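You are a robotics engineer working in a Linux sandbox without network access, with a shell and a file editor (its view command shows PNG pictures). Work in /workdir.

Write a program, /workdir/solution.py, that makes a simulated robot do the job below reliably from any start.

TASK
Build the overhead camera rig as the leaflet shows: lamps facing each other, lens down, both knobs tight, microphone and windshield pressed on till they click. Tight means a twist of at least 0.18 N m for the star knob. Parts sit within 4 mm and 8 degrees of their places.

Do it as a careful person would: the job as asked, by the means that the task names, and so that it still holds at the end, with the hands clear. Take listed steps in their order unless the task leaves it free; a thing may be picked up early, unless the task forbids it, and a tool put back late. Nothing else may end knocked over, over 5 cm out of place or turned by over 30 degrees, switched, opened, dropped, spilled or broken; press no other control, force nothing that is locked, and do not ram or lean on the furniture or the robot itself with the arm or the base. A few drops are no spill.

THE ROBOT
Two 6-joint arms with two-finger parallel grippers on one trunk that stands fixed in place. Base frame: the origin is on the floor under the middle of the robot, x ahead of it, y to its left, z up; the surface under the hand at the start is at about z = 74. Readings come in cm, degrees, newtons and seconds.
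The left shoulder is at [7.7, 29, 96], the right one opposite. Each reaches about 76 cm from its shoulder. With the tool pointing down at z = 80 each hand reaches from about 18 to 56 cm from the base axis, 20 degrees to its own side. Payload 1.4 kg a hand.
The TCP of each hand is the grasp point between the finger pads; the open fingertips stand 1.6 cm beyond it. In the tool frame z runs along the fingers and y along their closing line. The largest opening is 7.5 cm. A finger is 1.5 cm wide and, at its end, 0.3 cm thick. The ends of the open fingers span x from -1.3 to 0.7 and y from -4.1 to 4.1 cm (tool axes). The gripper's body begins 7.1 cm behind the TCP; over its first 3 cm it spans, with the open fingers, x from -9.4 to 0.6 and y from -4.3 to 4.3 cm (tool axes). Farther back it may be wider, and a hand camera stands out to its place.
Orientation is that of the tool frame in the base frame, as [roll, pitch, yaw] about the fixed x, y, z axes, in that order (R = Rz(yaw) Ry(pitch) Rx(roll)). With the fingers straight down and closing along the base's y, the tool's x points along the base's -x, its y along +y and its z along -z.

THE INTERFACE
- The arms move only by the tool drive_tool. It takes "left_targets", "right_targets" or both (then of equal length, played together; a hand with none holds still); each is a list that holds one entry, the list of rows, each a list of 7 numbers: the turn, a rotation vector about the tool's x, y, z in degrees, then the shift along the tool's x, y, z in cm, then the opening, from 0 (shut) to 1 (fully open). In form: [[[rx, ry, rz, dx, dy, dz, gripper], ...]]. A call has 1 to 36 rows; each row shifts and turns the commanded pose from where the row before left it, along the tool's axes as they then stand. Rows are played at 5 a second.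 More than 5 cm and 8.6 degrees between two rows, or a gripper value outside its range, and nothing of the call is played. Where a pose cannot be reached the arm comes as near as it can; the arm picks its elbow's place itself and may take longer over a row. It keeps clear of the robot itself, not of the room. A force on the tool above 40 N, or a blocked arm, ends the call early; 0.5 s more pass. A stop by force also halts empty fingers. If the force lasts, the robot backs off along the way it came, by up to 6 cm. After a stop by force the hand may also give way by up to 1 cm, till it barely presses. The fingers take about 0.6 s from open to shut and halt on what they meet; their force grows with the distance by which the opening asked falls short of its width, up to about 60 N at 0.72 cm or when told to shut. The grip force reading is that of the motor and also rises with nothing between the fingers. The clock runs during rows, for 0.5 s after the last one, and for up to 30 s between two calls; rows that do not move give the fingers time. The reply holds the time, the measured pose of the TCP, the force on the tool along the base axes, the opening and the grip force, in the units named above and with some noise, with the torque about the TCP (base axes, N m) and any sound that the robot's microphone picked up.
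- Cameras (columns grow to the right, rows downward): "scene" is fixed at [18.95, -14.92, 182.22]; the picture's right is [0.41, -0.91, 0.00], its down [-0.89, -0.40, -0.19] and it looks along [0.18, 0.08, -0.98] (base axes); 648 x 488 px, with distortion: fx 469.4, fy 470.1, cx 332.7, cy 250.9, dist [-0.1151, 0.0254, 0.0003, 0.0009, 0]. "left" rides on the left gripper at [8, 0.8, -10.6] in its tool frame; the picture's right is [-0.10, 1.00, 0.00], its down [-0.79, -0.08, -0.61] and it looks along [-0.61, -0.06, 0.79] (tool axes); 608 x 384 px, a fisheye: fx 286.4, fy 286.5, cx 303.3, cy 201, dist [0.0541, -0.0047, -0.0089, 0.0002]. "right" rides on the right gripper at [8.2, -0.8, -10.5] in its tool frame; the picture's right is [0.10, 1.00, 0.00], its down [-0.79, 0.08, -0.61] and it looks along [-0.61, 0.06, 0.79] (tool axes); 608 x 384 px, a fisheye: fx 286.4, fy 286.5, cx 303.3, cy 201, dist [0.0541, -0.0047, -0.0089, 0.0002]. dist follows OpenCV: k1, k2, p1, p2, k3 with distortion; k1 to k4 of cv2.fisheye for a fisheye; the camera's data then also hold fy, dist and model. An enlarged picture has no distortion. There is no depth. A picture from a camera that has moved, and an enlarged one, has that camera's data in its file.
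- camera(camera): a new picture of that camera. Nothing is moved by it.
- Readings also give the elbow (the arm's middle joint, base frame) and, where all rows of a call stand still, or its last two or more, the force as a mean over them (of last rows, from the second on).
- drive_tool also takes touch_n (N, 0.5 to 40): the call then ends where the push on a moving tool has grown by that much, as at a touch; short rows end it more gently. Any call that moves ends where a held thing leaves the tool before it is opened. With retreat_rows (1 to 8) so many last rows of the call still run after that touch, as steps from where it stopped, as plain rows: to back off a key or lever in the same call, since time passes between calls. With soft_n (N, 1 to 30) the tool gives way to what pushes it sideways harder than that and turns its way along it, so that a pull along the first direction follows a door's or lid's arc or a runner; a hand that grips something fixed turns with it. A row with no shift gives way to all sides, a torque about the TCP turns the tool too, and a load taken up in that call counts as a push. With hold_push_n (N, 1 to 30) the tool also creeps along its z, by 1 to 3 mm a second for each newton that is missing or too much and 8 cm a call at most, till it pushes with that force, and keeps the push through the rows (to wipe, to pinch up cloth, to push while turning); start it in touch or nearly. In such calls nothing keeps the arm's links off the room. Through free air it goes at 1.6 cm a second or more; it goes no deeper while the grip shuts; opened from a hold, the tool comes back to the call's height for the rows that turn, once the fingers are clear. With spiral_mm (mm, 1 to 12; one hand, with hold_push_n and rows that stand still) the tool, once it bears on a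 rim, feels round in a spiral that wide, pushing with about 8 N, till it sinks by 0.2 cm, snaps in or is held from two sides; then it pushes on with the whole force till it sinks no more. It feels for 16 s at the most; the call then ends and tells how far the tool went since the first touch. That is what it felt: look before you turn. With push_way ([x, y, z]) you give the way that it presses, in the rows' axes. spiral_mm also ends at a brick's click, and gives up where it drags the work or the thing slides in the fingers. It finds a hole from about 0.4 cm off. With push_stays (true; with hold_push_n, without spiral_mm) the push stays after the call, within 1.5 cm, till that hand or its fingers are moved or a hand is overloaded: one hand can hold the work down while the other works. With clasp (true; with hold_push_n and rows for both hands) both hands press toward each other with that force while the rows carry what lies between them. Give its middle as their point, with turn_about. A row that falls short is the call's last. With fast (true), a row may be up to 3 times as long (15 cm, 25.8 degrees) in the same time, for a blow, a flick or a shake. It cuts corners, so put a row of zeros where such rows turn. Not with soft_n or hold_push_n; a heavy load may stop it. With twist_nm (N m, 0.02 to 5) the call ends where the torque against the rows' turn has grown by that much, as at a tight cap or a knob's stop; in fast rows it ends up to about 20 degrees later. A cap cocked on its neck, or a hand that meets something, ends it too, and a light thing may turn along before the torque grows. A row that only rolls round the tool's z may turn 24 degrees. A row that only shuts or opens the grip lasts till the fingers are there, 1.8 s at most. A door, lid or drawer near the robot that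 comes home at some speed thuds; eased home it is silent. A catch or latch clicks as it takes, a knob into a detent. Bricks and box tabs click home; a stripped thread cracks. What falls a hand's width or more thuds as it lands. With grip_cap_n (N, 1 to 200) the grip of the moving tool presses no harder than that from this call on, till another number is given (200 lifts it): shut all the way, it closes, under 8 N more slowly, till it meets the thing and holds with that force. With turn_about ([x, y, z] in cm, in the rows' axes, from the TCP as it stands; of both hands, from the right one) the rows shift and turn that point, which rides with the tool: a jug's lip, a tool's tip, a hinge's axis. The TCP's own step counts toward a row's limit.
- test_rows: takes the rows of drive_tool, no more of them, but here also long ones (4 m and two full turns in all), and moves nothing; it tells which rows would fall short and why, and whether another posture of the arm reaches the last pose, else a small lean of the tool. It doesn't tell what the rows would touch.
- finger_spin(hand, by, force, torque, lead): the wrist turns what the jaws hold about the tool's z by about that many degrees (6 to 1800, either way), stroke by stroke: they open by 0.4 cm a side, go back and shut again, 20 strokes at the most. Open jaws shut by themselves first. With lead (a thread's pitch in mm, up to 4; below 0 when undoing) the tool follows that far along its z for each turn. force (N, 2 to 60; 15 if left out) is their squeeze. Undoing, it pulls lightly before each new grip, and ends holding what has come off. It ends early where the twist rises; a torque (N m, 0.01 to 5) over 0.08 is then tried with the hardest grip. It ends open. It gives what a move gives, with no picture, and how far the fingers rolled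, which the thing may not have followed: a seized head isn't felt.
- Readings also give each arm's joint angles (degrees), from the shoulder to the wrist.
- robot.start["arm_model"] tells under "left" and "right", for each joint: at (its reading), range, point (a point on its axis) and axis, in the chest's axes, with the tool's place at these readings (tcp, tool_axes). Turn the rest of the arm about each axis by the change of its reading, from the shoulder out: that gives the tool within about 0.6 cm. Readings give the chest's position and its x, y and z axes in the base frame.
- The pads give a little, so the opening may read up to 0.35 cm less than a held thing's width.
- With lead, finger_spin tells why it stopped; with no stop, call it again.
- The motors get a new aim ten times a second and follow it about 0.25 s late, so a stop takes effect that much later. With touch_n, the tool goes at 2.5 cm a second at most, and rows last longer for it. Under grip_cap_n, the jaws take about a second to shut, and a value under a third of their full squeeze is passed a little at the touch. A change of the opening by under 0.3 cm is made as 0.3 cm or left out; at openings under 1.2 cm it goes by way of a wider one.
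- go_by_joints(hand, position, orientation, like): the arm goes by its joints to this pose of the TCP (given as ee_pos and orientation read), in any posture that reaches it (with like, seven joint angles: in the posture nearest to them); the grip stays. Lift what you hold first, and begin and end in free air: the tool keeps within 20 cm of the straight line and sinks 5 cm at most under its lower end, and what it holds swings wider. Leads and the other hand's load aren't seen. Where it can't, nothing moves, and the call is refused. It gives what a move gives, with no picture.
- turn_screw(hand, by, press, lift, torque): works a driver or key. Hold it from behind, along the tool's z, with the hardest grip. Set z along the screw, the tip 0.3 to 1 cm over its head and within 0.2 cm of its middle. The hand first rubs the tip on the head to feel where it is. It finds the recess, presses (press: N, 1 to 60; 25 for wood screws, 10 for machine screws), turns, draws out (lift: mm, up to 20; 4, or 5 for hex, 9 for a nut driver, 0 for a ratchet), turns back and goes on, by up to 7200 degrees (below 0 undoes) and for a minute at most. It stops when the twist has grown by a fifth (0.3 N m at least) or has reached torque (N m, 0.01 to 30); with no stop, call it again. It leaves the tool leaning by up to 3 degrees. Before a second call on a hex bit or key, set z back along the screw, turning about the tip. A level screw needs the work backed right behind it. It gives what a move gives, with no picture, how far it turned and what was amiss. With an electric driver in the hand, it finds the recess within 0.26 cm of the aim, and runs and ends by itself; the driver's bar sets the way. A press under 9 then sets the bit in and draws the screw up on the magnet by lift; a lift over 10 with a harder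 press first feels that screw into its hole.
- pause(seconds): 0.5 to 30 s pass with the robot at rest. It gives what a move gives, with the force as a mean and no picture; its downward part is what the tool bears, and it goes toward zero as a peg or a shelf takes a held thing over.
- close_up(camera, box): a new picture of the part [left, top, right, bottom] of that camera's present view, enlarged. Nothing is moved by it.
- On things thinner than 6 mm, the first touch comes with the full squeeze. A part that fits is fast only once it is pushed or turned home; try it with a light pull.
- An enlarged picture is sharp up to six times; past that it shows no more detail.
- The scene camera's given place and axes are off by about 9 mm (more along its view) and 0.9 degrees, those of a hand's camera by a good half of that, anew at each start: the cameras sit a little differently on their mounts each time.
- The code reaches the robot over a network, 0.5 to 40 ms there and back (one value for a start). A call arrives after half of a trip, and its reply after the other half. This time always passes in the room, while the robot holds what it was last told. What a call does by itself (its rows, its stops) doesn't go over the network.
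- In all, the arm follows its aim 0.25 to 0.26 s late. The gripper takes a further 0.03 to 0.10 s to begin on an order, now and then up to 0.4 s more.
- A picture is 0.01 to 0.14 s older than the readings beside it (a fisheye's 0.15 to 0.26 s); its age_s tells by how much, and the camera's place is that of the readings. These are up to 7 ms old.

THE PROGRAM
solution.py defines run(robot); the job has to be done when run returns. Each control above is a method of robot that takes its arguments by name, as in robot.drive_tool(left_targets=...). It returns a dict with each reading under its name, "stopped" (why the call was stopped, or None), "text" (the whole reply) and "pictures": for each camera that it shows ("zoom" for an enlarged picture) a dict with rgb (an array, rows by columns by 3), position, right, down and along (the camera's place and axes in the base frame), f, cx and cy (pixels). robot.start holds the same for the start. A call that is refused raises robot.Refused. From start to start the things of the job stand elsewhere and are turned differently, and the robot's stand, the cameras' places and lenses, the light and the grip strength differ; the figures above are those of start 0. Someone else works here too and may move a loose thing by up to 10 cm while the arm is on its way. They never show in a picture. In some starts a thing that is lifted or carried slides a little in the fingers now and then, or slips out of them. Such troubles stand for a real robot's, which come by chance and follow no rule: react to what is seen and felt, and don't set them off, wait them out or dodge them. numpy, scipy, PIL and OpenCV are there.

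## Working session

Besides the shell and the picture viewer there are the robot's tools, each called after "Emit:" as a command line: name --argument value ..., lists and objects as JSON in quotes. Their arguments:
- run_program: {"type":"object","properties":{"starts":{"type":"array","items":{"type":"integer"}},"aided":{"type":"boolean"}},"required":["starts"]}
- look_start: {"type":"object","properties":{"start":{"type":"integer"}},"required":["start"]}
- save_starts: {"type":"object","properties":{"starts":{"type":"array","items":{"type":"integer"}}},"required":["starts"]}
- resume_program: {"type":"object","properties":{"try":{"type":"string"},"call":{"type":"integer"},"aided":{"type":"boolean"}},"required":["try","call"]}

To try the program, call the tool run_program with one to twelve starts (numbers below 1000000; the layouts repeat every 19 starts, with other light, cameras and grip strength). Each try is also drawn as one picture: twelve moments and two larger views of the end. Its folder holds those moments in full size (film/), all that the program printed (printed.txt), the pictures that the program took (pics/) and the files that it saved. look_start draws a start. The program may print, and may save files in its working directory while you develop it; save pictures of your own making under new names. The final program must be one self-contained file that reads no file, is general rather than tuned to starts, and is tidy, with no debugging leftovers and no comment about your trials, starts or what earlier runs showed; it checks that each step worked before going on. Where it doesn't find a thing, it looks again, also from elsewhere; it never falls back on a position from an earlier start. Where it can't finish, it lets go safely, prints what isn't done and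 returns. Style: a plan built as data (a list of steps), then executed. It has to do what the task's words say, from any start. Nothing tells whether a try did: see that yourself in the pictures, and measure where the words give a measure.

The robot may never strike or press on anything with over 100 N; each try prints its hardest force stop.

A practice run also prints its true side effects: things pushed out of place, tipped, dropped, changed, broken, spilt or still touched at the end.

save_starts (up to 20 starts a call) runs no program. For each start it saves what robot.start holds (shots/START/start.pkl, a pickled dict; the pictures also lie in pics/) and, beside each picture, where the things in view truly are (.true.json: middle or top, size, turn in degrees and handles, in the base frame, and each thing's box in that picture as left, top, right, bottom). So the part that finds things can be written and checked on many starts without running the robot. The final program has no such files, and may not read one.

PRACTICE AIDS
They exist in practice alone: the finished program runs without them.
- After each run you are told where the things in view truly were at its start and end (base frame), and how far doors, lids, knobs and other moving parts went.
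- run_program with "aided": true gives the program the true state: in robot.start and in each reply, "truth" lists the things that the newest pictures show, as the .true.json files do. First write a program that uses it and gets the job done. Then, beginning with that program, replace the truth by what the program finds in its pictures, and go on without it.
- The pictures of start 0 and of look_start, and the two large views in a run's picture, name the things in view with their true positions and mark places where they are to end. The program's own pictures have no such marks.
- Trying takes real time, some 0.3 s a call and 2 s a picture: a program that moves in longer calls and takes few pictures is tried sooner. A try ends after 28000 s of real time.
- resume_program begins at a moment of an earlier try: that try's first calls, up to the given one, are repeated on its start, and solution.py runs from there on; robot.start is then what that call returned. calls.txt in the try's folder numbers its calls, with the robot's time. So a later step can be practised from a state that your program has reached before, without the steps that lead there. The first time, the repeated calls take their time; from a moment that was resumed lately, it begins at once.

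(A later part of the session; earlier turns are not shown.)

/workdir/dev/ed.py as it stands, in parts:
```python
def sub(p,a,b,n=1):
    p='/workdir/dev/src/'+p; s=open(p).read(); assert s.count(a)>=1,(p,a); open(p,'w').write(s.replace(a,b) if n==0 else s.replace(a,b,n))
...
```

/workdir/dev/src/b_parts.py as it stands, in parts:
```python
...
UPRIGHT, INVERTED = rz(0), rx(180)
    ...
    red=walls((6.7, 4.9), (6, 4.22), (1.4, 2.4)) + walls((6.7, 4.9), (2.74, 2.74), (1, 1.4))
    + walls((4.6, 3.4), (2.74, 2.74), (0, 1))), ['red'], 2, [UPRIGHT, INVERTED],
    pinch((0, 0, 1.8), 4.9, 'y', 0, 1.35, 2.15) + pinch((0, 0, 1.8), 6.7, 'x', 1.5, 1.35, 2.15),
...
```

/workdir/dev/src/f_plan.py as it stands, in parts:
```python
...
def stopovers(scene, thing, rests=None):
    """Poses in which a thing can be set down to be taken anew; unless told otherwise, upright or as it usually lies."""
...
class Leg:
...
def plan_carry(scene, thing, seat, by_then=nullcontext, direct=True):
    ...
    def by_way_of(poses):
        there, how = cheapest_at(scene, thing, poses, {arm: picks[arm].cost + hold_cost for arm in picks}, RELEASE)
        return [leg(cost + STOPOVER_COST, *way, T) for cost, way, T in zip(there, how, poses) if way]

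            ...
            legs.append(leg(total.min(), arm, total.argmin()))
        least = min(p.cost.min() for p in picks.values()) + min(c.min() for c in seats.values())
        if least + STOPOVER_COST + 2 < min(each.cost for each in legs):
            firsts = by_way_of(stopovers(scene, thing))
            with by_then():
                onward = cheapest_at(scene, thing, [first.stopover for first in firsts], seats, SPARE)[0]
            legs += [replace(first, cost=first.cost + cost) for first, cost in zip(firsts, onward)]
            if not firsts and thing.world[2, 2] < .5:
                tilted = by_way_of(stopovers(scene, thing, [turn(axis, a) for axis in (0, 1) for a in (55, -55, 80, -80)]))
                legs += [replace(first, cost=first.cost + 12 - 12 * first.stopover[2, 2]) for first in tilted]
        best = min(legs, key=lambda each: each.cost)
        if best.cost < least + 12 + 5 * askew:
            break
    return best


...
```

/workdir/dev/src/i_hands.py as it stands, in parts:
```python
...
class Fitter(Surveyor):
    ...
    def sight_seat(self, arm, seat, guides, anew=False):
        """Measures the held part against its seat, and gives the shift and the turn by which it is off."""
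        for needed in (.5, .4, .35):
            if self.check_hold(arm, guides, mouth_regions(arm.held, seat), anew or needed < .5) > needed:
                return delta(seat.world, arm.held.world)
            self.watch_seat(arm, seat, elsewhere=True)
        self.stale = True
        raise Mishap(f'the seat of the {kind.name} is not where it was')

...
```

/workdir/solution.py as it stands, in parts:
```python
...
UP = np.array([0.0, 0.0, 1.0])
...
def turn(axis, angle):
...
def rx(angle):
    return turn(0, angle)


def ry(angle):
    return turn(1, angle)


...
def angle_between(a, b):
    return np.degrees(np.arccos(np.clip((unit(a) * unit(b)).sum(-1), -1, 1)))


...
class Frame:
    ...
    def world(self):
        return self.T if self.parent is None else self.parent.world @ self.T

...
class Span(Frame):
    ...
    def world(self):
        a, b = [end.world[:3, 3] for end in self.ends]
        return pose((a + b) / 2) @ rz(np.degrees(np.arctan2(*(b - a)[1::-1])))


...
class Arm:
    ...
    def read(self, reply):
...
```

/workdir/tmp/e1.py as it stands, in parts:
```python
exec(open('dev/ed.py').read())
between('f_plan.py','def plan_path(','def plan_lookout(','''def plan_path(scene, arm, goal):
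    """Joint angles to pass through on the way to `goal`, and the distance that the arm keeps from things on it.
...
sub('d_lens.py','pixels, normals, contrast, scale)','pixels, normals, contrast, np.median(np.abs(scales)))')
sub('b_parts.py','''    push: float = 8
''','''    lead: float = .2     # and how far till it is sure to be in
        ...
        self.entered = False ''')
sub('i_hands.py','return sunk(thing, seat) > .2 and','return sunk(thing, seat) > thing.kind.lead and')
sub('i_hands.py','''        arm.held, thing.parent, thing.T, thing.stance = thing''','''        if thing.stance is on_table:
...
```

```bash
cd /workdir && export OMP_NUM_THREADS=1 && python - <<'E'
exec(open('dev/ed.py').read())
sub('i_hands.py',"the seat of the {kind.name} is not","the seat of the {arm.held.kind.name} is not")
sub('f_plan.py',"""                tilted = by_way_of(stopovers(scene, thing, [turn(axis, a) for axis in (0, 1) for a in (55, -55, 80, -80)]))
""","""                tilts = [a for a in (30, 55, 100, 110) if a < angle_between(thing.world[:3, 2], UP) - 30]
                tilted = by_way_of(stopovers(scene, thing, [turn(axis, way * a) for axis in (0, 1) for way in (1, -1) for a in tilts]))
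""")
sub('b_parts.py',"['red'], 2, [UPRIGHT, INVERTED],","['red'], 2, [UPRIGHT, INVERTED, rx(90), ry(90)],")
E
cat > dev/lint.py <<'E'
"""Poor man's lint: undefined globals, unused globals/attributes, long lines."""
import ast,symtable,builtins,sys,re
src=open('/workdir/solution.py').read()
top=symtable.symtable(src,'s','exec'); defined={s.get_name() for s in top.get_symbols() if s.is_assigned() or s.is_imported() or s.is_namespace()}
def walk(t):
    for s in t.get_symbols():
        if s.is_referenced() and s.is_global() and s.get_name() not in defined and not hasattr(builtins,s.get_name()): print('UNDEFINED',s.get_name(),'in',t.get_name(),t.get_lineno())
        if t.get_type()=='function' and s.is_local() and not s.is_referenced() and not s.get_name().startswith(('_','.')) and s.get_name()!='self' and not any(s.get_name() in [x.get_name() for x in c.get_symbols() if x.is_free()] for c in t.get_children()): print('unused local',s.get_name(),'in',t.get_name(),t.get_lineno())
    for c in t.get_children(): walk(c)
walk(top)
tree=ast.parse(src)
names=[n.name for n in ast.walk(tree) if isinstance(n,(ast.FunctionDef,ast.ClassDef))]+list(defined)
for n in set(names):
    if len(re.findall(r'\b'+n+r'\b',src))<2 and not n.startswith('__') and n!='run': print('unused',n)
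st={n.attr for n in ast.walk(tree) if isinstance(n,ast.Attribute) and isinstance(n.ctx,ast.Store)}
ld={n.attr for n in ast.walk(tree) if isinstance(n,ast.Attribute) and isinstance(n.ctx,ast.Load)}
print('attrs never read',st-ld)
selfld={n.attr for n in ast.walk(tree) if isinstance(n,ast.Attribute) and isinstance(n.value,ast.Name) and n.value.id in('self','arm','thing','kind','leg','scene','step','view','result')}
fields={n.target.id for n in ast.walk(tree) if isinstance(n,ast.AnnAssign)}
print('attrs never set',selfld-st-set(names)-fields)
L=[len(l) for l in src.splitlines()]; print('lines',len(L),'>120:',sum(l>120 for l in L),'>130:',sum(l>130 for l in L))
E
python dev/build.py final; python dev/lint.py; python dev/build.py
(timeout 550 python dev/drops.py 12 "left knob" > tmp/d1.txt 2>&1 &) ; timeout 550 python dev/drops.py 12 cradle camera; sleep 10; cat tmp/d1.txt
```

```text
unused local x in twice 146
unused local mirror in twice 146
unused local lobe in star 316
unused local point in joint_torques 482
unused local force in joint_torques 482
unused local frames in bulk 619
unused local here in camera_jacobian 634
unused local frames in edges 827
unused local others in fit 897
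unused local e in fit 897
unused local mean in guesses 1018
unused local within in guesses 1018
unused local around in guesses 1018
unused local support in best_fit 1069
unused local ignore in distance 1124
unused local shape in standoff 1188
unused local holds in standoff 1188
unused local balls in standoff 1188
unused local chosen in rate_holds 1214
unused local seat in seat_ways 1240
unused local seat in plan_carry 1314
unused local tilts in plan_carry 1314
unused local stops in follow 1457
unused local point in rub 1518
unused local kind in all_of 1567
unused local block in candidates 1669
unused local filled in candidates 1669
unused local eye in shown_to 1727
unused local screen in shown_to 1727
unused local top in mouth_regions 1797
unused local sight in check_hold 1830
unused local down in check_hold 1830
unused local seat in watch_seat 1886
unused local part in foresee 2135
unused local now in shut_in 2148
attrs never read set()
attrs never set {'PRIOR', 'USUAL', 'STRAY'}
lines 2277 >120: 14 >130: 1
cradle 12 of 12 6s r1[ 62. -17.] 21^ 4 | r2[ 35. -54.] 7^ 4 | r3[ 28. -20.] 9^ 4 | r1[ 29. -14.] 21^ 3 | r2[ 47. -50.] 7^ 5 | r1[ 24. -51.] 19^ 5 | r3[ 52. -30.] 10^ 4
camera 12 of 12 4s r1[60. 11.] 19^ 4 | r3[39. 38.] 6^ 4 | r1[34. 24.] 19^ 4 | r2[35. 23.] 7^ 6 3 | r1[48. 17.] 22^ 4 | r3[43. 38.] 6^ 5
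left knob 12 of 12 15s r1[41. 24.] 21^ 5 | r2[57.  9.] 50^ 4 | r1[34. 26.] 23^ 5 | r1[44. 22.] 21^ 4 | r1[41. 13.] 21^ 5
```

```bash
cd /workdir && export OMP_NUM_THREADS=1 && (timeout 570 python dev/dry.py "range(0,19,2)" > tmp/d1.txt 2>&1 &) ; timeout 560 python dev/dry.py "range(1,19,2)"; sleep 15; cat tmp/d1.txt
```

```text
1 * 4r 8r4r 1r 1l 3r 3r 4r 2l 4r 4r 4l 4r 4l (19s, paths 4s)
3 * 5r 8r4r 1r 2l 3r 4r 3l 2l 4l 5l 5r 5r 3l (16s, paths 3s)
5 * 12r4r 8r4r 2r 2l 3r 4r 3l 2l 4l 4r(~0.9,~0.9,) 4l 7r3r 4l (25s, paths 11s)
7 * 9r4r 4r 3r 4l1l 3r 3r 3r 2l 4r 5r 4l 3r 4r (18s, paths 4s)
9 * 4r 4r 6r2r 2l 3r 4r 5l 2l 4r 10l4r 6l 7r3r 3l (18s, paths 4s)
11 * 10r4r 8r4r 1r 3l 3r 3r 4l 2l 5r 10l4r 5r 3r 7l3r (17s, paths 4s)
13 * 8r 4r 3r 2l 3r 3r 3r 2l 5r 5r([NOWAY [3.   1.17]],~0.9,) 5l 4r 4r (22s, paths 10s)
15 * 14l7l 4r 2r 2l 3r 3r 3r 2l 4l 5l 6l 5r 4r (17s, paths 4s)
17 * 9r4r 14r4r 7r1r 1l 3r 4r 4r 2l <right knob 12> 5r 4r 4l 4r 4l (22s, paths 3s)
0 * 13r7r 9l4l 2r 1l 3r 3r 3r 2l 10r 4r(~1.6,~1.6,) 4l 3r 7l3r (25s, paths 7s)
2 * 9r4r 4r 2r 2r 3r 3r 14l5r 3l 4r 4r 4l 4r 3r (19s, paths 5s)
4 * 9r4r 4r 3r 2l 3r 3r 3r 2l 5r 9l4r 9l4l 3r 3l (18s, paths 4s)
6 * 10r5r 4r 1r 1r 3r 3r 3r 2l 4r 4r 4r 3r 6l3r (17s, paths 3s)
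8 * 10r4r 4r 2r 1l 3r 3r 4r 2l 4r 4r 4l 4r 5l (15s, paths 3s)
10 * 13r6r 12r4r 1r 3l 3r 3r 4r 2l 4r 4r 4r 3r 3r (18s, paths 4s)
12 * 9r4r 7r 1r 2r 3r 3r 3r 2l 4r 4r 4r 3r 5l (17s, paths 3s)
14 * 9r4r 8r4r 1r 2r 7r 7r 4l 2l 4r 4r 4l 3r 5l (17s, paths 3s)
16 * 5r 9r4l 2r 3l 3r 3r 4l 2l 4r 7r 4l 4r(,~1.6,) 4l (20s, paths 5s)
18 * 9r5r 16r4r 8r1r 2r 3r 3r 3r 3l 8r 5r 5l 5r 6l3r (18s, paths 3s)
```

```bash
cd /workdir && cat dev/src/y_exp.py dev/src/z_debug.py dev/build.py; cat dev/resume.txt; ls dev/trial.py; python dev/build.py; df -h /workdir | tail -1
```

```text
def run(robot):
    robot = Counter(robot)  #dbg
    builder = Builder(robot)
    builder = resumed(robot) or builder  #dbg
    builder.build()
    builder.finish()
    undone = [step.name for step in PLAN if step.name not in builder.built]
    print('Not done: ' + ', '.join(undone) if undone else 'The rig is built.')


def draw(view, things, others=(), g=.7, k=1):
    im = (255 * (view.rgb / 255.) ** g).astype(np.uint8)
    im = cv2.resize(im, None, fx=k, fy=k, interpolation=cv2.INTER_CUBIC)
    for thing in things:
        e = view.edges(thing, [*things, *others], 4 / k)
        if not e: continue
        e.match(.05)
        for p, o, w in zip(e.pixels, e.misses(), e.weight):
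            cv2.circle(im, tuple(((p + .5) * k * 16 - 8).astype(int)), 14, (0, 60, 255) if abs(o) < 2.2 * e.noise and w > .2 else (255, 0, 0), -1, cv2.LINE_AA, 4)
    return im


import gzip, pickle, os, time, io
np.set_printoptions(precision=2, suppress=True, linewidth=190)
DEBUG = dict(level=3, n=0, calls=0, time=0)


def note(*a, level=1):
    if level <= DEBUG['level']:
        with open('log.txt', 'a') if DEBUG.get('file', True) else nullcontext() as f:
            print(f"[{DEBUG['calls']} {DEBUG['time']:.0f}s]", *[round(float(x), 2) if isinstance(x, (float, np.floating)) else x for x in a], file=f)


def _globals():
    G = globals(); ids = {}
    for k, v in G.items():
        if isinstance(v, (type, Kind)) and getattr(v, '__module__', None) == __name__: ids[id(v)] = k
        if isinstance(v, Kind): ids[id(v.shape)] = k + '.shape'
        if getattr(v, '__globals__', None) is G: ids[id(v)] = k
    for i, step in enumerate(PLAN): ids[id(step)] = f'PLAN[{i}]'
    return ids


def dump(obj, path):
    ids = _globals()
    class P(pickle.Pickler):
        def persistent_id(self, o):
            return 'ROBOT' if isinstance(o, Counter) else ids.get(id(o))
    with gzip.open(path, 'wb', 1) as f: P(f).dump(obj)


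def restore(path, robot=None):
    class U(pickle.Unpickler):
        def persistent_load(self, k): return robot if k == 'ROBOT' else eval(k, globals())
    return U((gzip.open if open(path, 'rb').read(2) == b'\x1f\x8b' else open)(path, 'rb')).load()


def _view_state(self):
    d = dict(self.__dict__); d['rgb'] = d['rgb'].astype(np.uint8); del d['features']
    if 'classes' in d: d['classes'] = np.packbits(d['classes'] > 0, axis=-1)
    return d
def _view_set(self, d):
    self.__dict__.update(d); self.rgb = self.rgb.astype(np.float32); self.features = cv2.GaussianBlur(self.rgb, (0, 0), .8) @ MIX.T
    if 'classes' in d: self.classes = np.unpackbits(self.classes, axis=-1)[..., :len(CLASSES) + 1] * np.uint8(255)
View.__getstate__, View.__setstate__ = _view_state, _view_set


def keep(name, obj):
    dump(obj, f"{name}_{DEBUG['calls']}.pkl")


def snap(tag, views, things, others=()):
    ims = [draw(v, things, others) for v in views]
    ims = [cv2.resize(im, None, fx=384 / im.shape[0], fy=384 / im.shape[0], interpolation=cv2.INTER_AREA) for im in ims]
    h = max(i.shape[0] for i in ims)
    cv2.imwrite(f"s{DEBUG['calls']:04d}_{tag.replace(' ', '_')}.jpg", np.hstack([np.pad(i, [(0, h - i.shape[0]), (0, 0), (0, 0)]) for i in ims])[..., ::-1])


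class Counter:
    """Counts the calls made to the robot."""
    def __init__(self, robot): self.robot, self.start, self.Refused = robot, robot.start, robot.Refused
    def __getattr__(self, name):
        def call(**kw):
            r = getattr(self.robot, name)(**kw)
            DEBUG['calls'] += 1; DEBUG['time'] = r.get('time_s', DEBUG['time'])
            if 'truth' in r: DEBUG['truth'] = r['truth']
            extra = [l for l in r['text'].split('\n') if not l.startswith(('left_', 'right_', 'chest', 'time_s', 'truth', 'left joints allow', 'right joints allow', 'stops so far'))] if name not in ('camera', 'close_up') else []
            if extra: note('   >>', ' | '.join(extra)[:400])
            return r
        return call


def resumed(robot):
    if robot.start.get('time_s', 9) > 1:
        b, first, DEBUG['calls'], rest = restore(open('/workdir/dev/resume.txt').read().strip(), robot)
        for t in b.scene.things: t.shape = t.kind.shape
        if os.path.exists('/workdir/dev/trial.py'):
            exec(open('/workdir/dev/trial.py').read(), globals())
            trial(b, *rest)
        return b


def checkpoint(builder, *rest):
    dump((builder, DEBUG.get('step'), DEBUG['calls'], rest), f"cp_{DEBUG['calls']}.pkl")
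    note('   checkpoint', level=3)
"""python dev/build.py [final] : writes solution.py from dev/src"""
import glob, re, sys
def source(final=False):
    s=''.join(open(f).read() for f in sorted(glob.glob('/workdir/dev/src/[a-y]_*.py')))
    if final:
        return ''.join(l for l in s.splitlines(True) if not l.rstrip().endswith('#dbg'))
    return s+''.join(open(f).read() for f in sorted(glob.glob('/workdir/dev/src/z_*.py')))
if __name__=='__main__':
    open('/workdir/solution.py','w').write(source('final' in sys.argv))
/workdir/runs/023_start43/cp_853.pkl
/dev/vda        252G  6.6G   75G   9% /ls: cannot access 'dev/trial.py': No such file or directory
```

Emit:
run_program --starts '[117,123,124,128,122,130,127,132,116,133,138,150]'

```text
start 117: the program ran to its end; ended at 1995 s after 1248 calls; force stops 0; side effects: none; picture: runs/030_start117/film.png
truly, at the start (base frame, cm): square post middle [60.2, 26.3, 83.0], turned -111.0 degrees; video lamp middle [40.0, 25.1, 78.0], turned -140.0 degrees; orange filter middle [56.5, -29.3, 77.5], turned -72.0 degrees; square post middle [57.9, 20.2, 83.0], turned -111.0 degrees; video lamp middle [35.8, -33.3, 78.0], turned 31.0 degrees; blue filter middle [54.5, -23.0, 77.5], turned -72.0 degrees; cross bar middle [30.7, -3.3, 74.5], turned -88.0 degrees; camera cradle middle [38.9, -25.7, 75.2], turned -169.0 degrees; little camera middle [54.9, 36.0, 75.9], turned 44.0 degrees; star knob middle [30.2, 28.4, 75.0], turned -80.0 degrees; star knob middle [47.1, 26.9, 75.0], turned -112.0 degrees; microphone middle [59.5, -10.8, 75.1], turned 148.0 degrees; windshield middle [56.6, -39.6, 75.5], turned -92.0 degrees; rig base middle [46.5, -1.0, 76.7], turned -90.0 degrees; post block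 middle [59.1, 23.3, 75.4], turned -111.0 degrees; filter block middle [55.7, -26.1, 75.1], turned -72.0 degrees
truly, at the end (base frame, cm): square post middle [48.3, 12.0, 84.0], turned -91.0 degrees; video lamp middle [40.9, 11.0, 79.6], turned 0.0 degrees; orange filter middle [40.9, 10.2, 82.8], turned 0.0 degrees; square post middle [48.3, -14.0, 84.0], turned 179.0 degrees; video lamp middle [40.9, -13.0, 79.6], turned -180.0 degrees; blue filter middle [40.9, -12.2, 82.6], turned 0.0 degrees; cross bar middle [48.4, -1.0, 91.1], turned -90.0 degrees; camera cradle middle [48.3, -1.1, 91.8], turned 90.0 degrees; little camera middle [48.3, -1.1, 92.9], turned 90.0 degrees; star knob middle [48.3, 12.0, 92.6], turned 163.0 degrees; star knob middle [48.3, -14.0, 92.6], turned -105.0 degrees; microphone middle [53.1, -8.0, 78.6], turned 140.0 degrees; windshield middle [53.1, -8.0, 81.3], turned -100.0 degrees; filter block middle [55.4, -26.2, 75.1], turned -73.0 degrees; white candle middle [53.0, 55.8, 78.7], turned -90.0 degrees; post block middle [58.8, 23.3, 75.4], turned -112.0 degrees
The rig is built.

start 123: the program ran to its end; ended at 1730 s after 1108 calls; force stops 0; side effects: none; picture: runs/030_start123/film.png
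truly, at the start (base frame, cm): square post middle [45.4, 33.5, 83.0], turned -97.0 degrees; video lamp middle [37.1, 42.4, 78.0], turned 86.0 degrees; orange filter middle [39.7, -28.7, 77.5], turned -124.0 degrees; square post middle [44.5, 27.0, 83.0], turned -97.0 degrees; video lamp middle [61.6, 0.1, 78.0], turned -11.0 degrees; blue filter middle [43.3, -23.2, 77.5], turned -124.0 degrees; cross bar middle [30.1, 15.7, 74.5], turned -89.0 degrees; camera cradle middle [30.7, -40.4, 75.2], turned -142.0 degrees; little camera middle [53.6, 29.1, 75.9], turned 81.0 degrees; star knob middle [62.2, 10.7, 75.0], turned 121.0 degrees; star knob middle [31.2, 35.2, 75.0], turned 8.0 degrees; microphone middle [30.8, -24.8, 75.1], turned 142.0 degrees; windshield middle [61.9, -8.7, 75.5], turned 176.0 degrees; rig base middle [46.5, -1.0, 76.7], turned -90.0 degrees; cork candle holder middle [35.0, 71.5, 75.4], turned -90.0 degrees; filter block middle [41.6, -26.0, 75.1], turned -124.0 degrees
truly, at the end (base frame, cm): square post middle [48.3, 12.0, 84.0], turned -91.0 degrees; video lamp middle [40.9, 11.0, 79.6], turned 0.0 degrees; orange filter middle [40.9, 10.2, 82.6], turned -179.0 degrees; square post middle [48.3, -14.0, 84.0], turned 88.0 degrees; video lamp middle [40.9, -13.0, 79.6], turned 180.0 degrees; blue filter middle [40.9, -12.2, 82.7], turned -179.0 degrees; cross bar middle [48.3, -1.1, 91.1], turned -90.0 degrees; camera cradle middle [48.2, -1.0, 91.8], turned -90.0 degrees; little camera middle [48.2, -0.9, 92.9], turned 89.0 degrees; star knob middle [48.3, -14.0, 92.6], turned 7.0 degrees; star knob middle [48.3, 12.0, 92.6], turned 28.0 degrees; microphone middle [53.1, -8.0, 78.6], turned -120.0 degrees; windshield middle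 [53.1, -8.0, 81.3], turned 141.0 degrees; filter block middle [41.3, -25.9, 75.1], turned -124.0 degrees; post block middle [44.8, 30.2, 75.4], turned -97.0 degrees; white candle middle [53.0, 55.8, 78.7], turned -90.0 degrees
orange filter: the seat of the orange filter is not where it was
The rig is built.

start 124: the program ran to its end; ended at 170 s after 147 calls; force stops 0; side effects: none; picture: runs/030_start124/film.png
truly, at the start (base frame, cm): square post middle [52.2, 23.6, 83.0], turned -102.0 degrees; video lamp middle [34.8, 33.6, 78.0], turned -102.0 degrees; orange filter middle [53.3, -40.6, 77.5], turned -84.0 degrees; square post middle [50.9, 17.1, 83.0], turned -102.0 degrees; video lamp middle [41.1, -38.0, 78.0], turned -169.0 degrees; blue filter middle [52.6, -34.0, 77.5], turned -84.0 degrees; cross bar middle [29.1, -20.9, 74.5], turned -90.0 degrees; camera cradle middle [41.4, -47.9, 75.2], turned -163.0 degrees; little camera middle [29.9, 21.6, 75.9], turned 156.0 degrees; star knob middle [31.9, 2.4, 75.0], turned 177.0 degrees; star knob middle [38.4, 13.4, 75.0], turned -111.0 degrees; microphone middle [62.0, -42.4, 75.1], turned 160.0 degrees; windshield middle [34.3, -39.8, 75.5], turned 173.0 degrees; post block middle [51.6, 20.3, 75.4], turned -102.0 degrees; rig base middle [46.5, -11.0, 76.7], turned -90.0 degrees; filter block middle [53.1, -37.3, 75.1], turned -84.0 degrees
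truly, at the end (base frame, cm): square post middle [52.2, 23.6, 83.0], turned -102.0 degrees; video lamp middle [34.8, 33.6, 78.0], turned -102.0 degrees; orange filter middle [53.3, -40.6, 77.5], turned -84.0 degrees; square post middle [50.9, 17.1, 83.0], turned -102.0 degrees; video lamp middle [41.1, -38.0, 78.0], turned -169.0 degrees; blue filter middle [52.6, -34.0, 77.5], turned -84.0 degrees; cross bar middle [29.1, -20.9, 74.5], turned -90.0 degrees; camera cradle middle [41.4, -47.9, 75.2], turned -163.0 degrees; little camera middle [29.9, 21.6, 75.9], turned 156.0 degrees; star knob middle [31.9, 2.4, 75.0], turned 177.0 degrees; star knob middle [38.4, 13.4, 75.0], turned -111.0 degrees; microphone middle [53.1, -18.0, 78.6], turned 111.0 degrees; windshield middle [34.3, -39.8, 75.5], turned 173.0 degrees; rig base middle [46.5, -11.0, 76.7], turned -90.0 degrees; post block middle [51.6, 20.3, 75.4], turned -102.0 degrees; filter block middle [53.1, -37.3, 75.1], turned -84.0 degrees
windshield: the arm does not get there
windshield: the arm does not get there
windshield: the arm does not get there
windshield: the arm does not get there
windshield: the arm does not get there
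windshield: the arm does not get there
windshield: the arm does not get there
windshield: the arm does not get there
Not done: windshield, right lamp, left lamp, blue filter, orange filter, right post, left post, cross bar, right knob, left knob, cradle, camera

start 128: the program ran to its end; ended at 1261 s after 897 calls; force stops 0; side effects: none; picture: runs/030_start128/film.png
truly, at the start (base frame, cm): square post middle [59.6, 18.2, 83.0], turned -104.0 degrees; video lamp middle [35.4, 10.6, 78.0], turned -110.0 degrees; orange filter middle [59.4, -36.8, 77.5], turned -91.0 degrees; square post middle [58.1, 11.7, 83.0], turned -104.0 degrees; video lamp middle [32.2, -32.8, 78.0], turned 35.0 degrees; blue filter middle [59.6, -30.2, 77.5], turned -91.0 degrees; cross bar middle [25.2, -4.9, 74.5], turned -95.0 degrees; camera cradle middle [34.8, -53.1, 75.2], turned 127.0 degrees; little camera middle [42.9, 27.0, 75.9], turned 174.0 degrees; star knob middle [28.7, 18.1, 75.0], turned 5.0 degrees; star knob middle [63.6, 26.8, 75.0], turned 104.0 degrees; microphone middle [48.8, -33.1, 75.1], turned -155.0 degrees; windshield middle [32.9, -40.6, 75.5], turned -85.0 degrees; rig base middle [41.5, -11.0, 76.7], turned -90.0 degrees; cork candle holder middle [30.0, 61.5, 75.4], turned -90.0 degrees; white candle middle [48.0, 45.8, 78.7], turned -90.0 degrees
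truly, at the end (base frame, cm): square post middle [43.3, 2.0, 84.0], turned -91.0 degrees; video lamp middle [35.9, 1.0, 79.6], turned 0.0 degrees; orange filter middle [35.9, 0.2, 82.6], turned 0.0 degrees; square post middle [43.3, -24.0, 84.0], turned 179.0 degrees; video lamp middle [35.9, -23.0, 79.6], turned -179.0 degrees; blue filter middle [35.9, -22.1, 82.6], turned 1.0 degrees; cross bar middle [43.3, -11.1, 91.1], turned 90.0 degrees; camera cradle middle [43.3, -11.1, 91.8], turned -90.0 degrees; little camera middle [43.3, -11.0, 92.9], turned 89.0 degrees; star knob middle [43.3, -24.0, 92.6], turned -48.0 degrees; star knob middle [43.3, 2.0, 92.6], turned 82.0 degrees; microphone middle [48.1, -18.0, 78.6], turned 111.0 degrees; windshield middle [48.1, -18.0, 81.3], turned -122.0 degrees; white candle middle [48.0, 45.8, 78.7], turned -90.0 degrees; red candle middle [48.0, 49.4, 78.7], turned -90.0 degrees; red candle middle [48.0, 53.0, 78.7], turned -90.0 degrees
The rig is built.

start 122: the program ran to its end; ended at 1347 s after 975 calls; force stops 0; side effects: none; picture: runs/030_start122/film.png
truly, at the start (base frame, cm): square post middle [48.2, 22.4, 83.0], turned -80.0 degrees; video lamp middle [34.0, 10.3, 78.0], turned 3.0 degrees; orange filter middle [49.3, -42.8, 77.5], turned -97.0 degrees; square post middle [49.3, 15.9, 83.0], turned -80.0 degrees; video lamp middle [56.8, -36.2, 78.0], turned -74.0 degrees; blue filter middle [50.1, -36.3, 77.5], turned -97.0 degrees; cross bar middle [30.7, -13.9, 74.5], turned 86.0 degrees; camera cradle middle [40.7, -34.7, 75.2], turned -133.0 degrees; little camera middle [73.0, 16.8, 75.9], turned 51.0 degrees; star knob middle [34.6, 36.1, 75.0], turned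 -85.0 degrees; star knob middle [38.1, 20.8, 75.0], turned 3.0 degrees; windshield middle [41.1, -49.2, 75.5], turned 62.0 degrees; post block middle [48.8, 19.2, 75.4], turned -80.0 degrees; rig base middle [46.5, -11.0, 76.7], turned -90.0 degrees; filter block middle [49.8, -39.6, 75.1], turned -97.0 degrees; white candle middle [53.0, 45.8, 78.7], turned -90.0 degrees
truly, at the end (base frame, cm): square post middle [48.3, 2.0, 84.0], turned -91.0 degrees; video lamp middle [40.9, 1.0, 79.6], turned 0.0 degrees; orange filter middle [40.9, 0.2, 82.6], turned 0.0 degrees; square post middle [48.3, -24.0, 84.0], turned -1.0 degrees; video lamp middle [40.9, -23.0, 79.6], turned -180.0 degrees; blue filter middle [40.9, -22.2, 82.6], turned 0.0 degrees; cross bar middle [48.2, -11.1, 91.1], turned -90.0 degrees; camera cradle middle [48.2, -11.1, 91.8], turned -89.0 degrees; little camera middle [48.2, -11.1, 92.9], turned 92.0 degrees; star knob middle [48.3, 2.0, 92.6], turned 144.0 degrees; star knob middle [48.3, -24.0, 92.6], turned -120.0 degrees; microphone middle [53.1, -18.0, 78.6], turned 93.0 degrees; windshield middle [53.1, -18.0, 81.3], turned 120.0 degrees; filter block middle [49.5, -39.5, 75.1], turned -97.0 degrees; white candle middle [53.0, 45.8, 78.7], turned -90.0 degrees; post block middle [48.7, 19.1, 75.4], turned -80.0 degrees
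microphone: the microphone does not go home
The rig is built.

start 130: the program did not end by itself; ended at 42 s after 60 calls; force stops 0; side effects: none; picture: runs/030_start130/film.png
truly, at the start (base frame, cm): square post middle [59.2, 27.8, 83.0], turned -98.0 degrees; video lamp middle [50.0, 15.4, 78.0], turned -85.0 degrees; orange filter middle [54.9, -36.5, 77.5], turned -113.0 degrees; square post middle [58.4, 21.3, 83.0], turned -98.0 degrees; video lamp middle [51.7, -49.3, 78.0], turned -143.0 degrees; blue filter middle [57.5, -30.4, 77.5], turned -113.0 degrees; cross bar middle [30.7, -6.6, 74.5], turned 90.0 degrees; camera cradle middle [37.8, -30.4, 75.2], turned -28.0 degrees; little camera middle [51.0, 35.5, 75.9], turned 148.0 degrees; star knob middle [60.2, -8.2, 75.0], turned -133.0 degrees; star knob middle [41.9, 18.2, 75.0], turned 11.0 degrees; microphone middle [38.2, -42.4, 75.1], turned -152.0 degrees; windshield middle [39.3, -51.2, 75.5], turned -148.0 degrees; cork candle holder middle [35.0, 66.5, 75.4], turned -90.0 degrees; white candle middle [53.0, 50.8, 78.7], turned -90.0 degrees; red candle middle [53.0, 54.4, 78.7], turned -90.0 degrees
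truly, at the end (base frame, cm): square post middle [59.2, 27.8, 83.0], turned -98.0 degrees; video lamp middle [50.0, 15.4, 78.0], turned -85.0 degrees; orange filter middle [54.9, -36.5, 77.5], turned -113.0 degrees; square post middle [58.4, 21.3, 83.0], turned -98.0 degrees; video lamp middle [51.7, -49.3, 78.0], turned -143.0 degrees; blue filter middle [57.5, -30.4, 77.5], turned -113.0 degrees; cross bar middle [30.7, -6.6, 74.5], turned 90.0 degrees; camera cradle middle [37.8, -30.4, 75.2], turned -28.0 degrees; little camera middle [51.0, 35.5, 75.9], turned 148.0 degrees; star knob middle [60.2, -8.2, 75.0], turned -133.0 degrees; star knob middle [41.9, 18.2, 75.0], turned 11.0 degrees; microphone middle [38.2, -42.4, 75.1], turned -152.0 degrees; windshield middle [39.3, -51.2, 75.5], turned -148.0 degrees; white candle middle [53.0, 50.8, 78.7], turned -90.0 degrees; filter block middle [56.3, -33.5, 75.1], turned -113.0 degrees; red candle middle [53.0, 54.4, 78.7], turned -90.0 degrees

start 127: the program ran to its end; ended at 1534 s after 1084 calls; force stops 0; side effects: none; picture: runs/030_start127/film.png
truly, at the start (base frame, cm): square post middle [45.8, 25.0, 83.0], turned -63.0 degrees; video lamp middle [55.8, 40.0, 78.0], turned 96.0 degrees; orange filter middle [53.9, -33.6, 77.5], turned -84.0 degrees; square post middle [48.9, 19.1, 83.0], turned -63.0 degrees; video lamp middle [61.8, -30.6, 78.0], turned -163.0 degrees; blue filter middle [53.2, -27.0, 77.5], turned -84.0 degrees; cross bar middle [30.7, -11.1, 74.5], turned -88.0 degrees; camera cradle middle [37.7, -37.3, 75.2], turned 175.0 degrees; little camera middle [28.6, 14.5, 75.9], turned 116.0 degrees; star knob middle [63.8, -6.0, 75.0], turned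 13.0 degrees; star knob middle [60.3, 2.2, 75.0], turned -67.0 degrees; microphone middle [43.5, -30.2, 75.1], turned -144.0 degrees; windshield middle [41.0, -44.2, 75.5], turned 34.0 degrees; rig base middle [46.5, -6.0, 76.7], turned -90.0 degrees; post block middle [47.4, 22.1, 75.4], turned -63.0 degrees; filter block middle [53.7, -30.3, 75.1], turned -84.0 degrees
truly, at the end (base frame, cm): square post middle [48.3, 7.0, 84.0], turned -90.0 degrees; video lamp middle [40.9, 6.0, 79.6], turned 0.0 degrees; orange filter middle [40.9, 5.2, 82.7], turned 1.0 degrees; square post middle [48.3, -19.0, 84.0], turned 0.0 degrees; video lamp middle [40.9, -18.0, 79.6], turned 180.0 degrees; blue filter middle [40.9, -17.2, 82.6], turned -179.0 degrees; cross bar middle [48.4, -6.0, 91.1], turned 90.0 degrees; camera cradle middle [37.7, -37.3, 75.2], turned 175.0 degrees; little camera middle [28.6, 14.5, 75.9], turned 116.0 degrees; star knob middle [48.3, -19.0, 92.6], turned 68.0 degrees; star knob middle [48.3, 7.0, 92.6], turned 144.0 degrees; microphone middle [53.1, -13.0, 78.6], turned 136.0 degrees; windshield middle [53.1, -13.0, 81.3], turned -125.0 degrees; post block middle [46.7, 21.9, 75.4], turned -64.0 degrees; filter block middle [53.3, -30.4, 75.1], turned -84.0 degrees; white candle middle [53.0, 50.8, 78.7], turned -90.0 degrees
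left knob: the hand has met something
left knob: the star knob is no longer where it was
left knob: the star knob is no longer where it was
left knob: the star knob is no longer where it was
left knob: the left knob is out of reach
left knob: the star knob is no longer where it was
left knob: the star knob is no longer where it was
left knob: the left knob is out of reach
Not done: left knob, cradle, camera

start 132: the program ran to its end; ended at 1916 s after 1429 calls; force stops 2, the hardest at 40 N; side effects: none; picture: runs/030_start132/film.png
truly, at the start (base frame, cm): square post middle [54.6, 17.7, 83.0], turned -70.0 degrees; video lamp middle [36.4, 17.4, 78.0], turned -2.0 degrees; orange filter middle [54.4, -38.8, 77.5], turned -101.0 degrees; square post middle [56.8, 11.5, 83.0], turned -70.0 degrees; video lamp middle [71.3, -18.3, 78.0], turned -33.0 degrees; blue filter middle [55.7, -32.3, 77.5], turned -101.0 degrees; cross bar middle [42.3, -4.6, 74.5], turned -93.0 degrees; camera cradle middle [51.7, -47.7, 75.2], turned -84.0 degrees; little camera middle [53.0, 34.2, 75.9], turned -77.0 degrees; star knob middle [47.7, 24.9, 75.0], turned 85.0 degrees; star knob middle [47.3, 19.4, 75.0], turned -96.0 degrees; microphone middle [43.2, -34.6, 75.1], turned -78.0 degrees; windshield middle [70.4, -28.8, 75.5], turned -34.0 degrees; cork candle holder middle [45.0, 61.5, 75.4], turned -90.0 degrees; filter block middle [55.2, -35.6, 75.1], turned -101.0 degrees; cork candle holder middle [53.0, 61.5, 75.4], turned -90.0 degrees
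truly, at the end (base frame, cm): square post middle [58.3, 2.0, 84.0], turned -91.0 degrees; video lamp middle [50.9, 1.0, 79.6], turned 0.0 degrees; orange filter middle [50.9, 0.2, 82.7], turned 0.0 degrees; square post middle [58.3, -24.0, 84.0], turned -92.0 degrees; video lamp middle [50.9, -23.0, 79.6], turned -179.0 degrees; blue filter middle [50.9, -22.2, 82.7], turned -179.0 degrees; cross bar middle [58.3, -11.1, 91.1], turned -90.0 degrees; camera cradle middle [58.3, -11.0, 91.8], turned -90.0 degrees; little camera middle [58.3, -11.0, 92.9], turned -90.0 degrees; star knob middle [58.3, 2.0, 92.6], turned 30.0 degrees; star knob middle [58.3, -24.0, 92.6], turned -157.0 degrees; microphone middle [63.1, -18.0, 78.6], turned -168.0 degrees; windshield middle [63.1, -18.0, 81.3], turned -156.0 degrees; filter block middle [54.6, -35.6, 75.1], turned -102.0 degrees; post block middle [55.3, 14.5, 75.4], turned -72.0 degrees; white candle middle [63.0, 45.8, 78.7], turned -90.0 degrees
microphone: the arm was stopped: stopped in row 14 (right hand): the held thing left the tool; the commanded pose is now the measured one
cross bar: the fingers missed the cross bar
cross bar: the fingers missed the cross bar
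cross bar: the fingers missed the cross bar
cross bar: the fingers missed the cross bar
The rig is built.

start 116: the program ran to its end; ended at 1773 s after 1125 calls; force stops 0; side effects: none; picture: runs/030_start116/film.png
truly, at the start (base frame, cm): square post middle [65.5, 6.1, 83.0], turned -103.0 degrees; video lamp middle [35.7, 9.7, 78.0], turned 73.0 degrees; orange filter middle [58.4, -50.2, 77.5], turned -59.0 degrees; square post middle [64.0, -0.3, 83.0], turned -103.0 degrees; video lamp middle [46.0, -61.4, 78.0], turned 79.0 degrees; blue filter middle [54.9, -44.6, 77.5], turned -59.0 degrees; cross bar middle [32.8, -22.0, 74.5], turned 87.0 degrees; camera cradle middle [35.1, -59.1, 75.2], turned 109.0 degrees; little camera middle [36.7, 21.1, 75.9], turned -10.0 degrees; star knob middle [62.5, 13.9, 75.0], turned 118.0 degrees; star knob middle [41.3, 0.7, 75.0], turned 154.0 degrees; microphone middle [37.5, -44.2, 75.1], turned -113.0 degrees; windshield middle [45.8, -53.0, 75.5], turned 123.0 degrees; rig base middle [46.5, -21.0, 76.7], turned -90.0 degrees; filter block middle [56.8, -47.3, 75.1], turned -59.0 degrees; white candle middle [53.0, 35.8, 78.7], turned -90.0 degrees
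truly, at the end (base frame, cm): square post middle [48.3, -8.0, 84.0], turned 179.0 degrees; video lamp middle [40.9, -9.0, 79.6], turned 0.0 degrees; orange filter middle [40.9, -9.8, 82.6], turned 0.0 degrees; square post middle [48.3, -34.0, 84.0], turned 180.0 degrees; video lamp middle [40.9, -33.0, 79.6], turned -179.0 degrees; blue filter middle [40.9, -32.2, 82.6], turned 1.0 degrees; cross bar middle [48.3, -20.9, 91.1], turned -90.0 degrees; camera cradle middle [48.2, -20.9, 91.8], turned 90.0 degrees; little camera middle [48.3, -20.8, 92.9], turned -89.0 degrees; star knob middle [48.3, -8.0, 92.6], turned 77.0 degrees; star knob middle [48.3, -34.0, 92.6], turned 37.0 degrees; microphone middle [53.1, -28.0, 78.6], turned -122.0 degrees; windshield middle [53.1, -28.0, 81.3], turned 111.0 degrees; white candle middle [53.0, 35.8, 78.7], turned -90.0 degrees; red candle middle [53.0, 39.4, 78.7], turned -90.0 degrees; cork candle holder middle [35.0, 51.5, 75.4], turned -90.0 degrees
right post: the post cannot be put there as it is held
right post: the post cannot be put there as it is held
The rig is built.

start 133: the program ran to its end; ended at 1665 s after 1191 calls; force stops 0; side effects: none; picture: runs/030_start133/film.png
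truly, at the start (base frame, cm): square post middle [57.0, 11.4, 83.0], turned -84.0 degrees; video lamp middle [32.7, 11.2, 78.0], turned 32.0 degrees; orange filter middle [48.1, -40.7, 77.5], turned -82.0 degrees; square post middle [57.7, 4.8, 83.0], turned -84.0 degrees; video lamp middle [56.9, -16.0, 78.0], turned 56.0 degrees; blue filter middle [47.2, -34.1, 77.5], turned -82.0 degrees; cross bar middle [23.4, -6.0, 74.5], turned -83.0 degrees; camera cradle middle [25.1, -43.1, 75.2], turned 150.0 degrees; little camera middle [23.2, 28.0, 75.9], turned -18.0 degrees; star knob middle [41.3, 12.7, 75.0], turned 179.0 degrees; star knob middle [56.0, -3.4, 75.0], turned 31.0 degrees; microphone middle [55.0, -40.5, 75.1], turned -25.0 degrees; windshield middle [25.3, -28.1, 75.5], turned -116.0 degrees; rig base middle [41.5, -11.0, 76.7], turned -90.0 degrees; post block middle [57.4, 8.1, 75.4], turned -84.0 degrees; filter block middle [47.8, -37.4, 75.1], turned -82.0 degrees
truly, at the end (base frame, cm): square post middle [43.3, 2.1, 84.0], turned -91.0 degrees; video lamp middle [35.9, 1.0, 79.6], turned 0.0 degrees; orange filter middle [35.9, 0.2, 82.6], turned 0.0 degrees; square post middle [43.3, -24.0, 84.0], turned -1.0 degrees; video lamp middle [35.9, -23.0, 79.6], turned 180.0 degrees; blue filter middle [35.9, -22.1, 82.6], turned 0.0 degrees; cross bar middle [43.3, -11.0, 91.1], turned 90.0 degrees; camera cradle middle [25.1, -43.1, 75.2], turned 150.0 degrees; little camera middle [23.2, 28.0, 75.9], turned -18.0 degrees; star knob middle [43.2, 2.1, 92.6], turned -101.0 degrees; star knob middle [43.2, -24.0, 92.6], turned -17.0 degrees; microphone middle [48.1, -18.0, 78.6], turned -147.0 degrees; windshield middle [48.1, -18.0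, 81.3], turned 101.0 degrees; white candle middle [48.0, 45.8, 78.7], turned -90.0 degrees; filter block middle [48.0, -37.4, 75.1], turned -82.0 degrees; red candle middle [48.0, 49.4, 78.7], turned -90.0 degrees
left knob: the knob has come off
left knob: the star knob is no longer where it was
left knob: the star knob is no longer where it was
left knob: the star knob is no longer where it was
left knob: the star knob is no longer where it was
left knob: the star knob is no longer where it was
left knob: the left knob is out of reach
left knob: the star knob is no longer where it was
Not done: left knob, cradle, camera

start 138: the program ran to its end; ended at 1503 s after 1106 calls; force stops 0; side effects: none; picture: runs/030_start138/film.png
truly, at the start (base frame, cm): square post middle [45.6, 36.6, 83.0], turned -72.0 degrees; video lamp middle [35.3, 37.8, 78.0], turned 88.0 degrees; orange filter middle [49.1, -26.3, 77.5], turned -119.0 degrees; square post middle [47.6, 30.4, 83.0], turned -72.0 degrees; video lamp middle [47.6, -34.4, 78.0], turned -146.0 degrees; blue filter middle [52.3, -20.6, 77.5], turned -119.0 degrees; cross bar middle [25.9, -7.6, 74.5], turned -86.0 degrees; camera cradle middle [27.4, -34.0, 75.2], turned 123.0 degrees; little camera middle [32.3, 27.7, 75.9], turned -84.0 degrees; star knob middle [32.7, 51.6, 75.0], turned -44.0 degrees; star knob middle [54.8, -7.2, 75.0], turned 73.0 degrees; microphone middle [60.7, -1.6, 75.1], turned -88.0 degrees; windshield middle [54.3, -13.2, 75.5], turned -10.0 degrees; filter block middle [50.8, -23.5, 75.1], turned -119.0 degrees; post block middle [46.6, 33.5, 75.4], turned -72.0 degrees; rig base middle [41.5, 4.0, 76.7], turned -90.0 degrees
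truly, at the end (base frame, cm): square post middle [43.3, 17.0, 84.0], turned -91.0 degrees; video lamp middle [35.9, 16.0, 79.6], turned 0.0 degrees; orange filter middle [35.9, 15.2, 82.6], turned -180.0 degrees; square post middle [43.3, -9.0, 84.0], turned 178.0 degrees; video lamp middle [35.9, -8.0, 79.6], turned -180.0 degrees; blue filter middle [35.9, -7.2, 82.6], turned -178.0 degrees; cross bar middle [43.3, 4.0, 91.1], turned -90.0 degrees; camera cradle middle [43.3, 4.0, 91.8], turned -90.0 degrees; little camera middle [43.3, 4.0, 92.9], turned -90.0 degrees; star knob middle [43.3, 17.0, 92.6], turned -49.0 degrees; star knob middle [43.3, -9.0, 92.6], turned -26.0 degrees; microphone middle [48.1, -3.0, 78.6], turned -27.0 degrees; windshield middle [48.1, -3.0, 81.3], turned 155.0 degrees; post block middle [46.2, 33.4, 75.4], turned -71.0 degrees; filter block middle [50.4, -23.4, 75.1], turned -119.0 degrees; white candle middle [48.0, 60.8, 78.7], turned -90.0 degrees
microphone: the microphone is no longer where it was
microphone: the fingers missed the microphone
microphone: the fingers missed the microphone
microphone: the microphone is no longer where it was
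The rig is built.

start 150: the program ran to its end; ended at 1413 s after 1054 calls; force stops 0; side effects: none; picture: runs/030_start150/film.png
truly, at the start (base frame, cm): square post middle [55.5, 22.9, 83.0], turned -117.0 degrees; video lamp middle [38.1, 19.9, 78.0], turned -24.0 degrees; orange filter middle [55.5, -33.3, 77.5], turned -86.0 degrees; square post middle [52.5, 17.0, 83.0], turned -117.0 degrees; video lamp middle [77.3, -28.5, 78.0], turned -99.0 degrees; blue filter middle [55.0, -26.7, 77.5], turned -86.0 degrees; cross bar middle [35.5, -15.9, 74.5], turned 79.0 degrees; camera cradle middle [37.0, -39.3, 75.2], turned 32.0 degrees; little camera middle [60.2, 33.2, 75.9], turned -16.0 degrees; star knob middle [38.2, 11.8, 75.0], turned 101.0 degrees; star knob middle [66.0, -5.7, 75.0], turned -80.0 degrees; microphone middle [46.0, -31.8, 75.1], turned -40.0 degrees; windshield middle [66.2, -21.0, 75.5], turned -49.0 degrees; rig base middle [51.5, -6.0, 76.7], turned -90.0 degrees; post block middle [54.0, 19.9, 75.4], turned -117.0 degrees; filter block middle [55.4, -30.0, 75.1], turned -86.0 degrees
truly, at the end (base frame, cm): square post middle [53.3, 7.0, 84.0], turned -91.0 degrees; video lamp middle [45.9, 6.0, 79.6], turned 0.0 degrees; orange filter middle [45.9, 5.2, 82.6], turned 1.0 degrees; square post middle [53.3, -19.0, 84.0], turned 179.0 degrees; video lamp middle [45.9, -18.0, 79.6], turned -180.0 degrees; blue filter middle [45.9, -17.2, 82.7], turned 180.0 degrees; cross bar middle [53.2, -6.1, 91.1], turned -90.0 degrees; camera cradle middle [53.2, -6.1, 91.8], turned -91.0 degrees; little camera middle [53.3, -6.1, 92.9], turned -92.0 degrees; star knob middle [53.3, 7.0, 92.6], turned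 38.0 degrees; star knob middle [53.3, -19.0, 92.6], turned -47.0 degrees; microphone middle [58.1, -13.0, 78.6], turned 139.0 degrees; windshield middle [58.1, -13.0, 81.3], turned -150.0 degrees; filter block middle [55.2, -30.0, 75.1], turned -82.0 degrees; post block middle [53.5, 19.7, 75.4], turned -116.0 degrees; white candle middle [58.0, 50.8, 78.7], turned -90.0 degrees
The rig is built.
```

```bash
cd /workdir; ls runs/030_start130 | head -30; cat runs/030_start130/printed.txt | tail -20; tail -12 runs/030_start130/log.txt | cut -c1-200; tail -3 runs/030_start130/calls.txt | cut -c1-300; echo ------; tail -40 runs/030_start124/log.txt | cut -c1-260
```

```text
calls.txt
film
film.png
log.txt
pics
printed.txt
solution.py
survey_60.pkl
[60 41s] post [59.14 28.92] 0.77
[60 41s]       trials [0.32 0.25 0.33 0.37 0.25 0.48 0.31 0.46 0.41 0.37 0.29 0.25 0.32 0.29]
[60 41s]    filter block [ 57.2 -32.5] score 0.62 support 0.64
[60 41s]    filter block [ 59.1 -36.5] score 0.52 support 0.17
[60 41s]    filter block [ 58.2 -30.1] score 0.52 support 0.38
[60 41s]    filter block [51.6 55.3] score 0.51 support 0.33
[60 41s] filter block [ 57.23 -32.53] 0.4
[60 41s]    blue filter [ 56.1 -35.6] score 1.00 support 0.37
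[60 41s]    blue filter [ 58.5 -29.5] score 1.00 support 0.80
[60 41s] blue filter [ 58.53 -29.48] 0.8
[60 41s]    orange filter [ 56.  -35.5] score 1.00 support 0.75
[60 41s] orange filter [ 56.03 -35.53] 0.75
58 41.4 s drive_tool
59 41.4 s camera
60 41.5 s close_up
------
[119 136s]    >> left hand out of reach, approached as far as the arm can: row 1 (row 1: the arm would meet the other arm; short by 2.4 cm and 2.0 degrees)
[120 137s]    >> left hand out of reach, approached as far as the arm can: row 1 (row 1: the arm would meet the other arm; short by 2.5 cm and 2.0 degrees)
[121 138s]    >> left hand out of reach, approached as far as the arm can: row 1 (row 1: the arm would meet the other arm; short by 2.4 cm and 2.0 degrees)
[122 140s]    >> left hand out of reach, approached as far as the arm can: row 1 (row 1: the arm would meet the other arm; short by 2.3 cm and 2.0 degrees)
[122 140s] MISHAP the arm does not get there
[122 140s]    checkpoint
[123 141s]    >> left hand out of reach, approached as far as the arm can: row 1 (row 1: the arm would meet the other arm; short by 2.4 cm and 2.0 degrees)
[124 142s]    >> left hand out of reach, approached as far as the arm can: row 1 (row 1: the arm would meet the other arm; short by 2.5 cm and 2.0 degrees)
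[125 143s]    >> left hand out of reach, approached as far as the arm can: row 1 (row 1: the arm would meet the other arm; short by 2.5 cm and 2.0 degrees)
[126 144s]    >> left hand out of reach, approached as far as the arm can: row 1 (row 1: the arm would meet the other arm; short by 2.4 cm and 2.0 degrees)
[126 144s] MISHAP the arm does not get there
[126 144s]    checkpoint
[127 145s]    >> left hand out of reach, approached as far as the arm can: row 1 (row 1: the arm would meet the other arm; short by 2.4 cm and 2.0 degrees)
[128 146s]    >> left hand out of reach, approached as far as the arm can: row 1 (row 1: the arm would meet the other arm; short by 2.4 cm and 2.0 degrees)
[129 147s]    >> left hand out of reach, approached as far as the arm can: row 1 (row 1: the arm would meet the other arm; short by 2.4 cm and 2.0 degrees)
[130 148s]    >> left hand out of reach, approached as far as the arm can: row 1 (row 1: the arm would meet the other arm; short by 2.4 cm and 2.0 degrees)
[130 148s] MISHAP the arm does not get there
[130 148s]    checkpoint
[131 149s]    >> left hand out of reach, approached as far as the arm can: row 1 (row 1: the arm would meet the other arm; short by 2.4 cm and 2.0 degrees)
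[132 150s]    >> left hand out of reach, approached as far as the arm can: row 1 (row 1: the arm would meet the other arm; short by 2.5 cm and 2.0 degrees)
[133 151s]    >> left hand out of reach, approached as far as the arm can: row 1 (row 1: the arm would meet the other arm; short by 2.4 cm and 2.0 degrees)
[134 152s]    >> left hand out of reach, approached as far as the arm can: row 1 (row 1: the arm would meet the other arm; short by 2.4 cm and 2.0 degrees)
[134 152s] MISHAP the arm does not get there
[134 152s]    checkpoint
[135 154s]    >> left hand out of reach, approached as far as the arm can: row 1 (row 1: the arm would meet the other arm; short by 2.5 cm and 2.0 degrees)
[136 155s]    >> left hand out of reach, approached as far as the arm can: row 1 (row 1: the arm would meet the other arm; short by 2.5 cm and 2.0 degrees)
[137 156s]    >> left hand out of reach, approached as far as the arm can: row 1 (row 1: the arm would meet the other arm; short by 2.4 cm and 2.0 degrees)
[138 157s]    >> left hand out of reach, approached as far as the arm can: row 1 (row 1: the arm would meet the other arm; short by 2.4 cm and 2.0 degrees)
[138 157s] MISHAP the arm does not get there
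[138 157s]    checkpoint
[139 158s]    >> left hand out of reach, approached as far as the arm can: row 1 (row 1: the arm would meet the other arm; short by 2.4 cm and 2.0 degrees)
[140 159s]    >> left hand out of reach, approached as far as the arm can: row 1 (row 1: the arm would meet the other arm; short by 2.3 cm and 2.0 degrees)
[141 160s]    >> left hand out of reach, approached as far as the arm can: row 1 (row 1: the arm would meet the other arm; short by 2.5 cm and 2.0 degrees)
[142 161s]    >> left hand out of reach, approached as far as the arm can: row 1 (row 1: the arm would meet the other arm; short by 2.4 cm and 2.0 degrees)
[142 161s] MISHAP the arm does not get there
[142 161s]    checkpoint
[143 163s]    >> left hand out of reach, approached as far as the arm can: row 1 (row 1: the arm would meet the other arm; short by 2.4 cm and 2.0 degrees)
[144 164s]    >> left hand out of reach, approached as far as the arm can: row 1 (row 1: the arm would meet the other arm; short by 2.5 cm and 2.0 degrees)
[145 165s]    >> left hand out of reach, approached as far as the arm can: row 1 (row 1: the arm would meet the other arm; short by 2.3 cm and 2.0 degrees)
[146 166s]    >> left hand out of reach, approached as far as the arm can: row 1 (row 1: the arm would meet the other arm; short by 2.5 cm and 2.0 degrees)
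```

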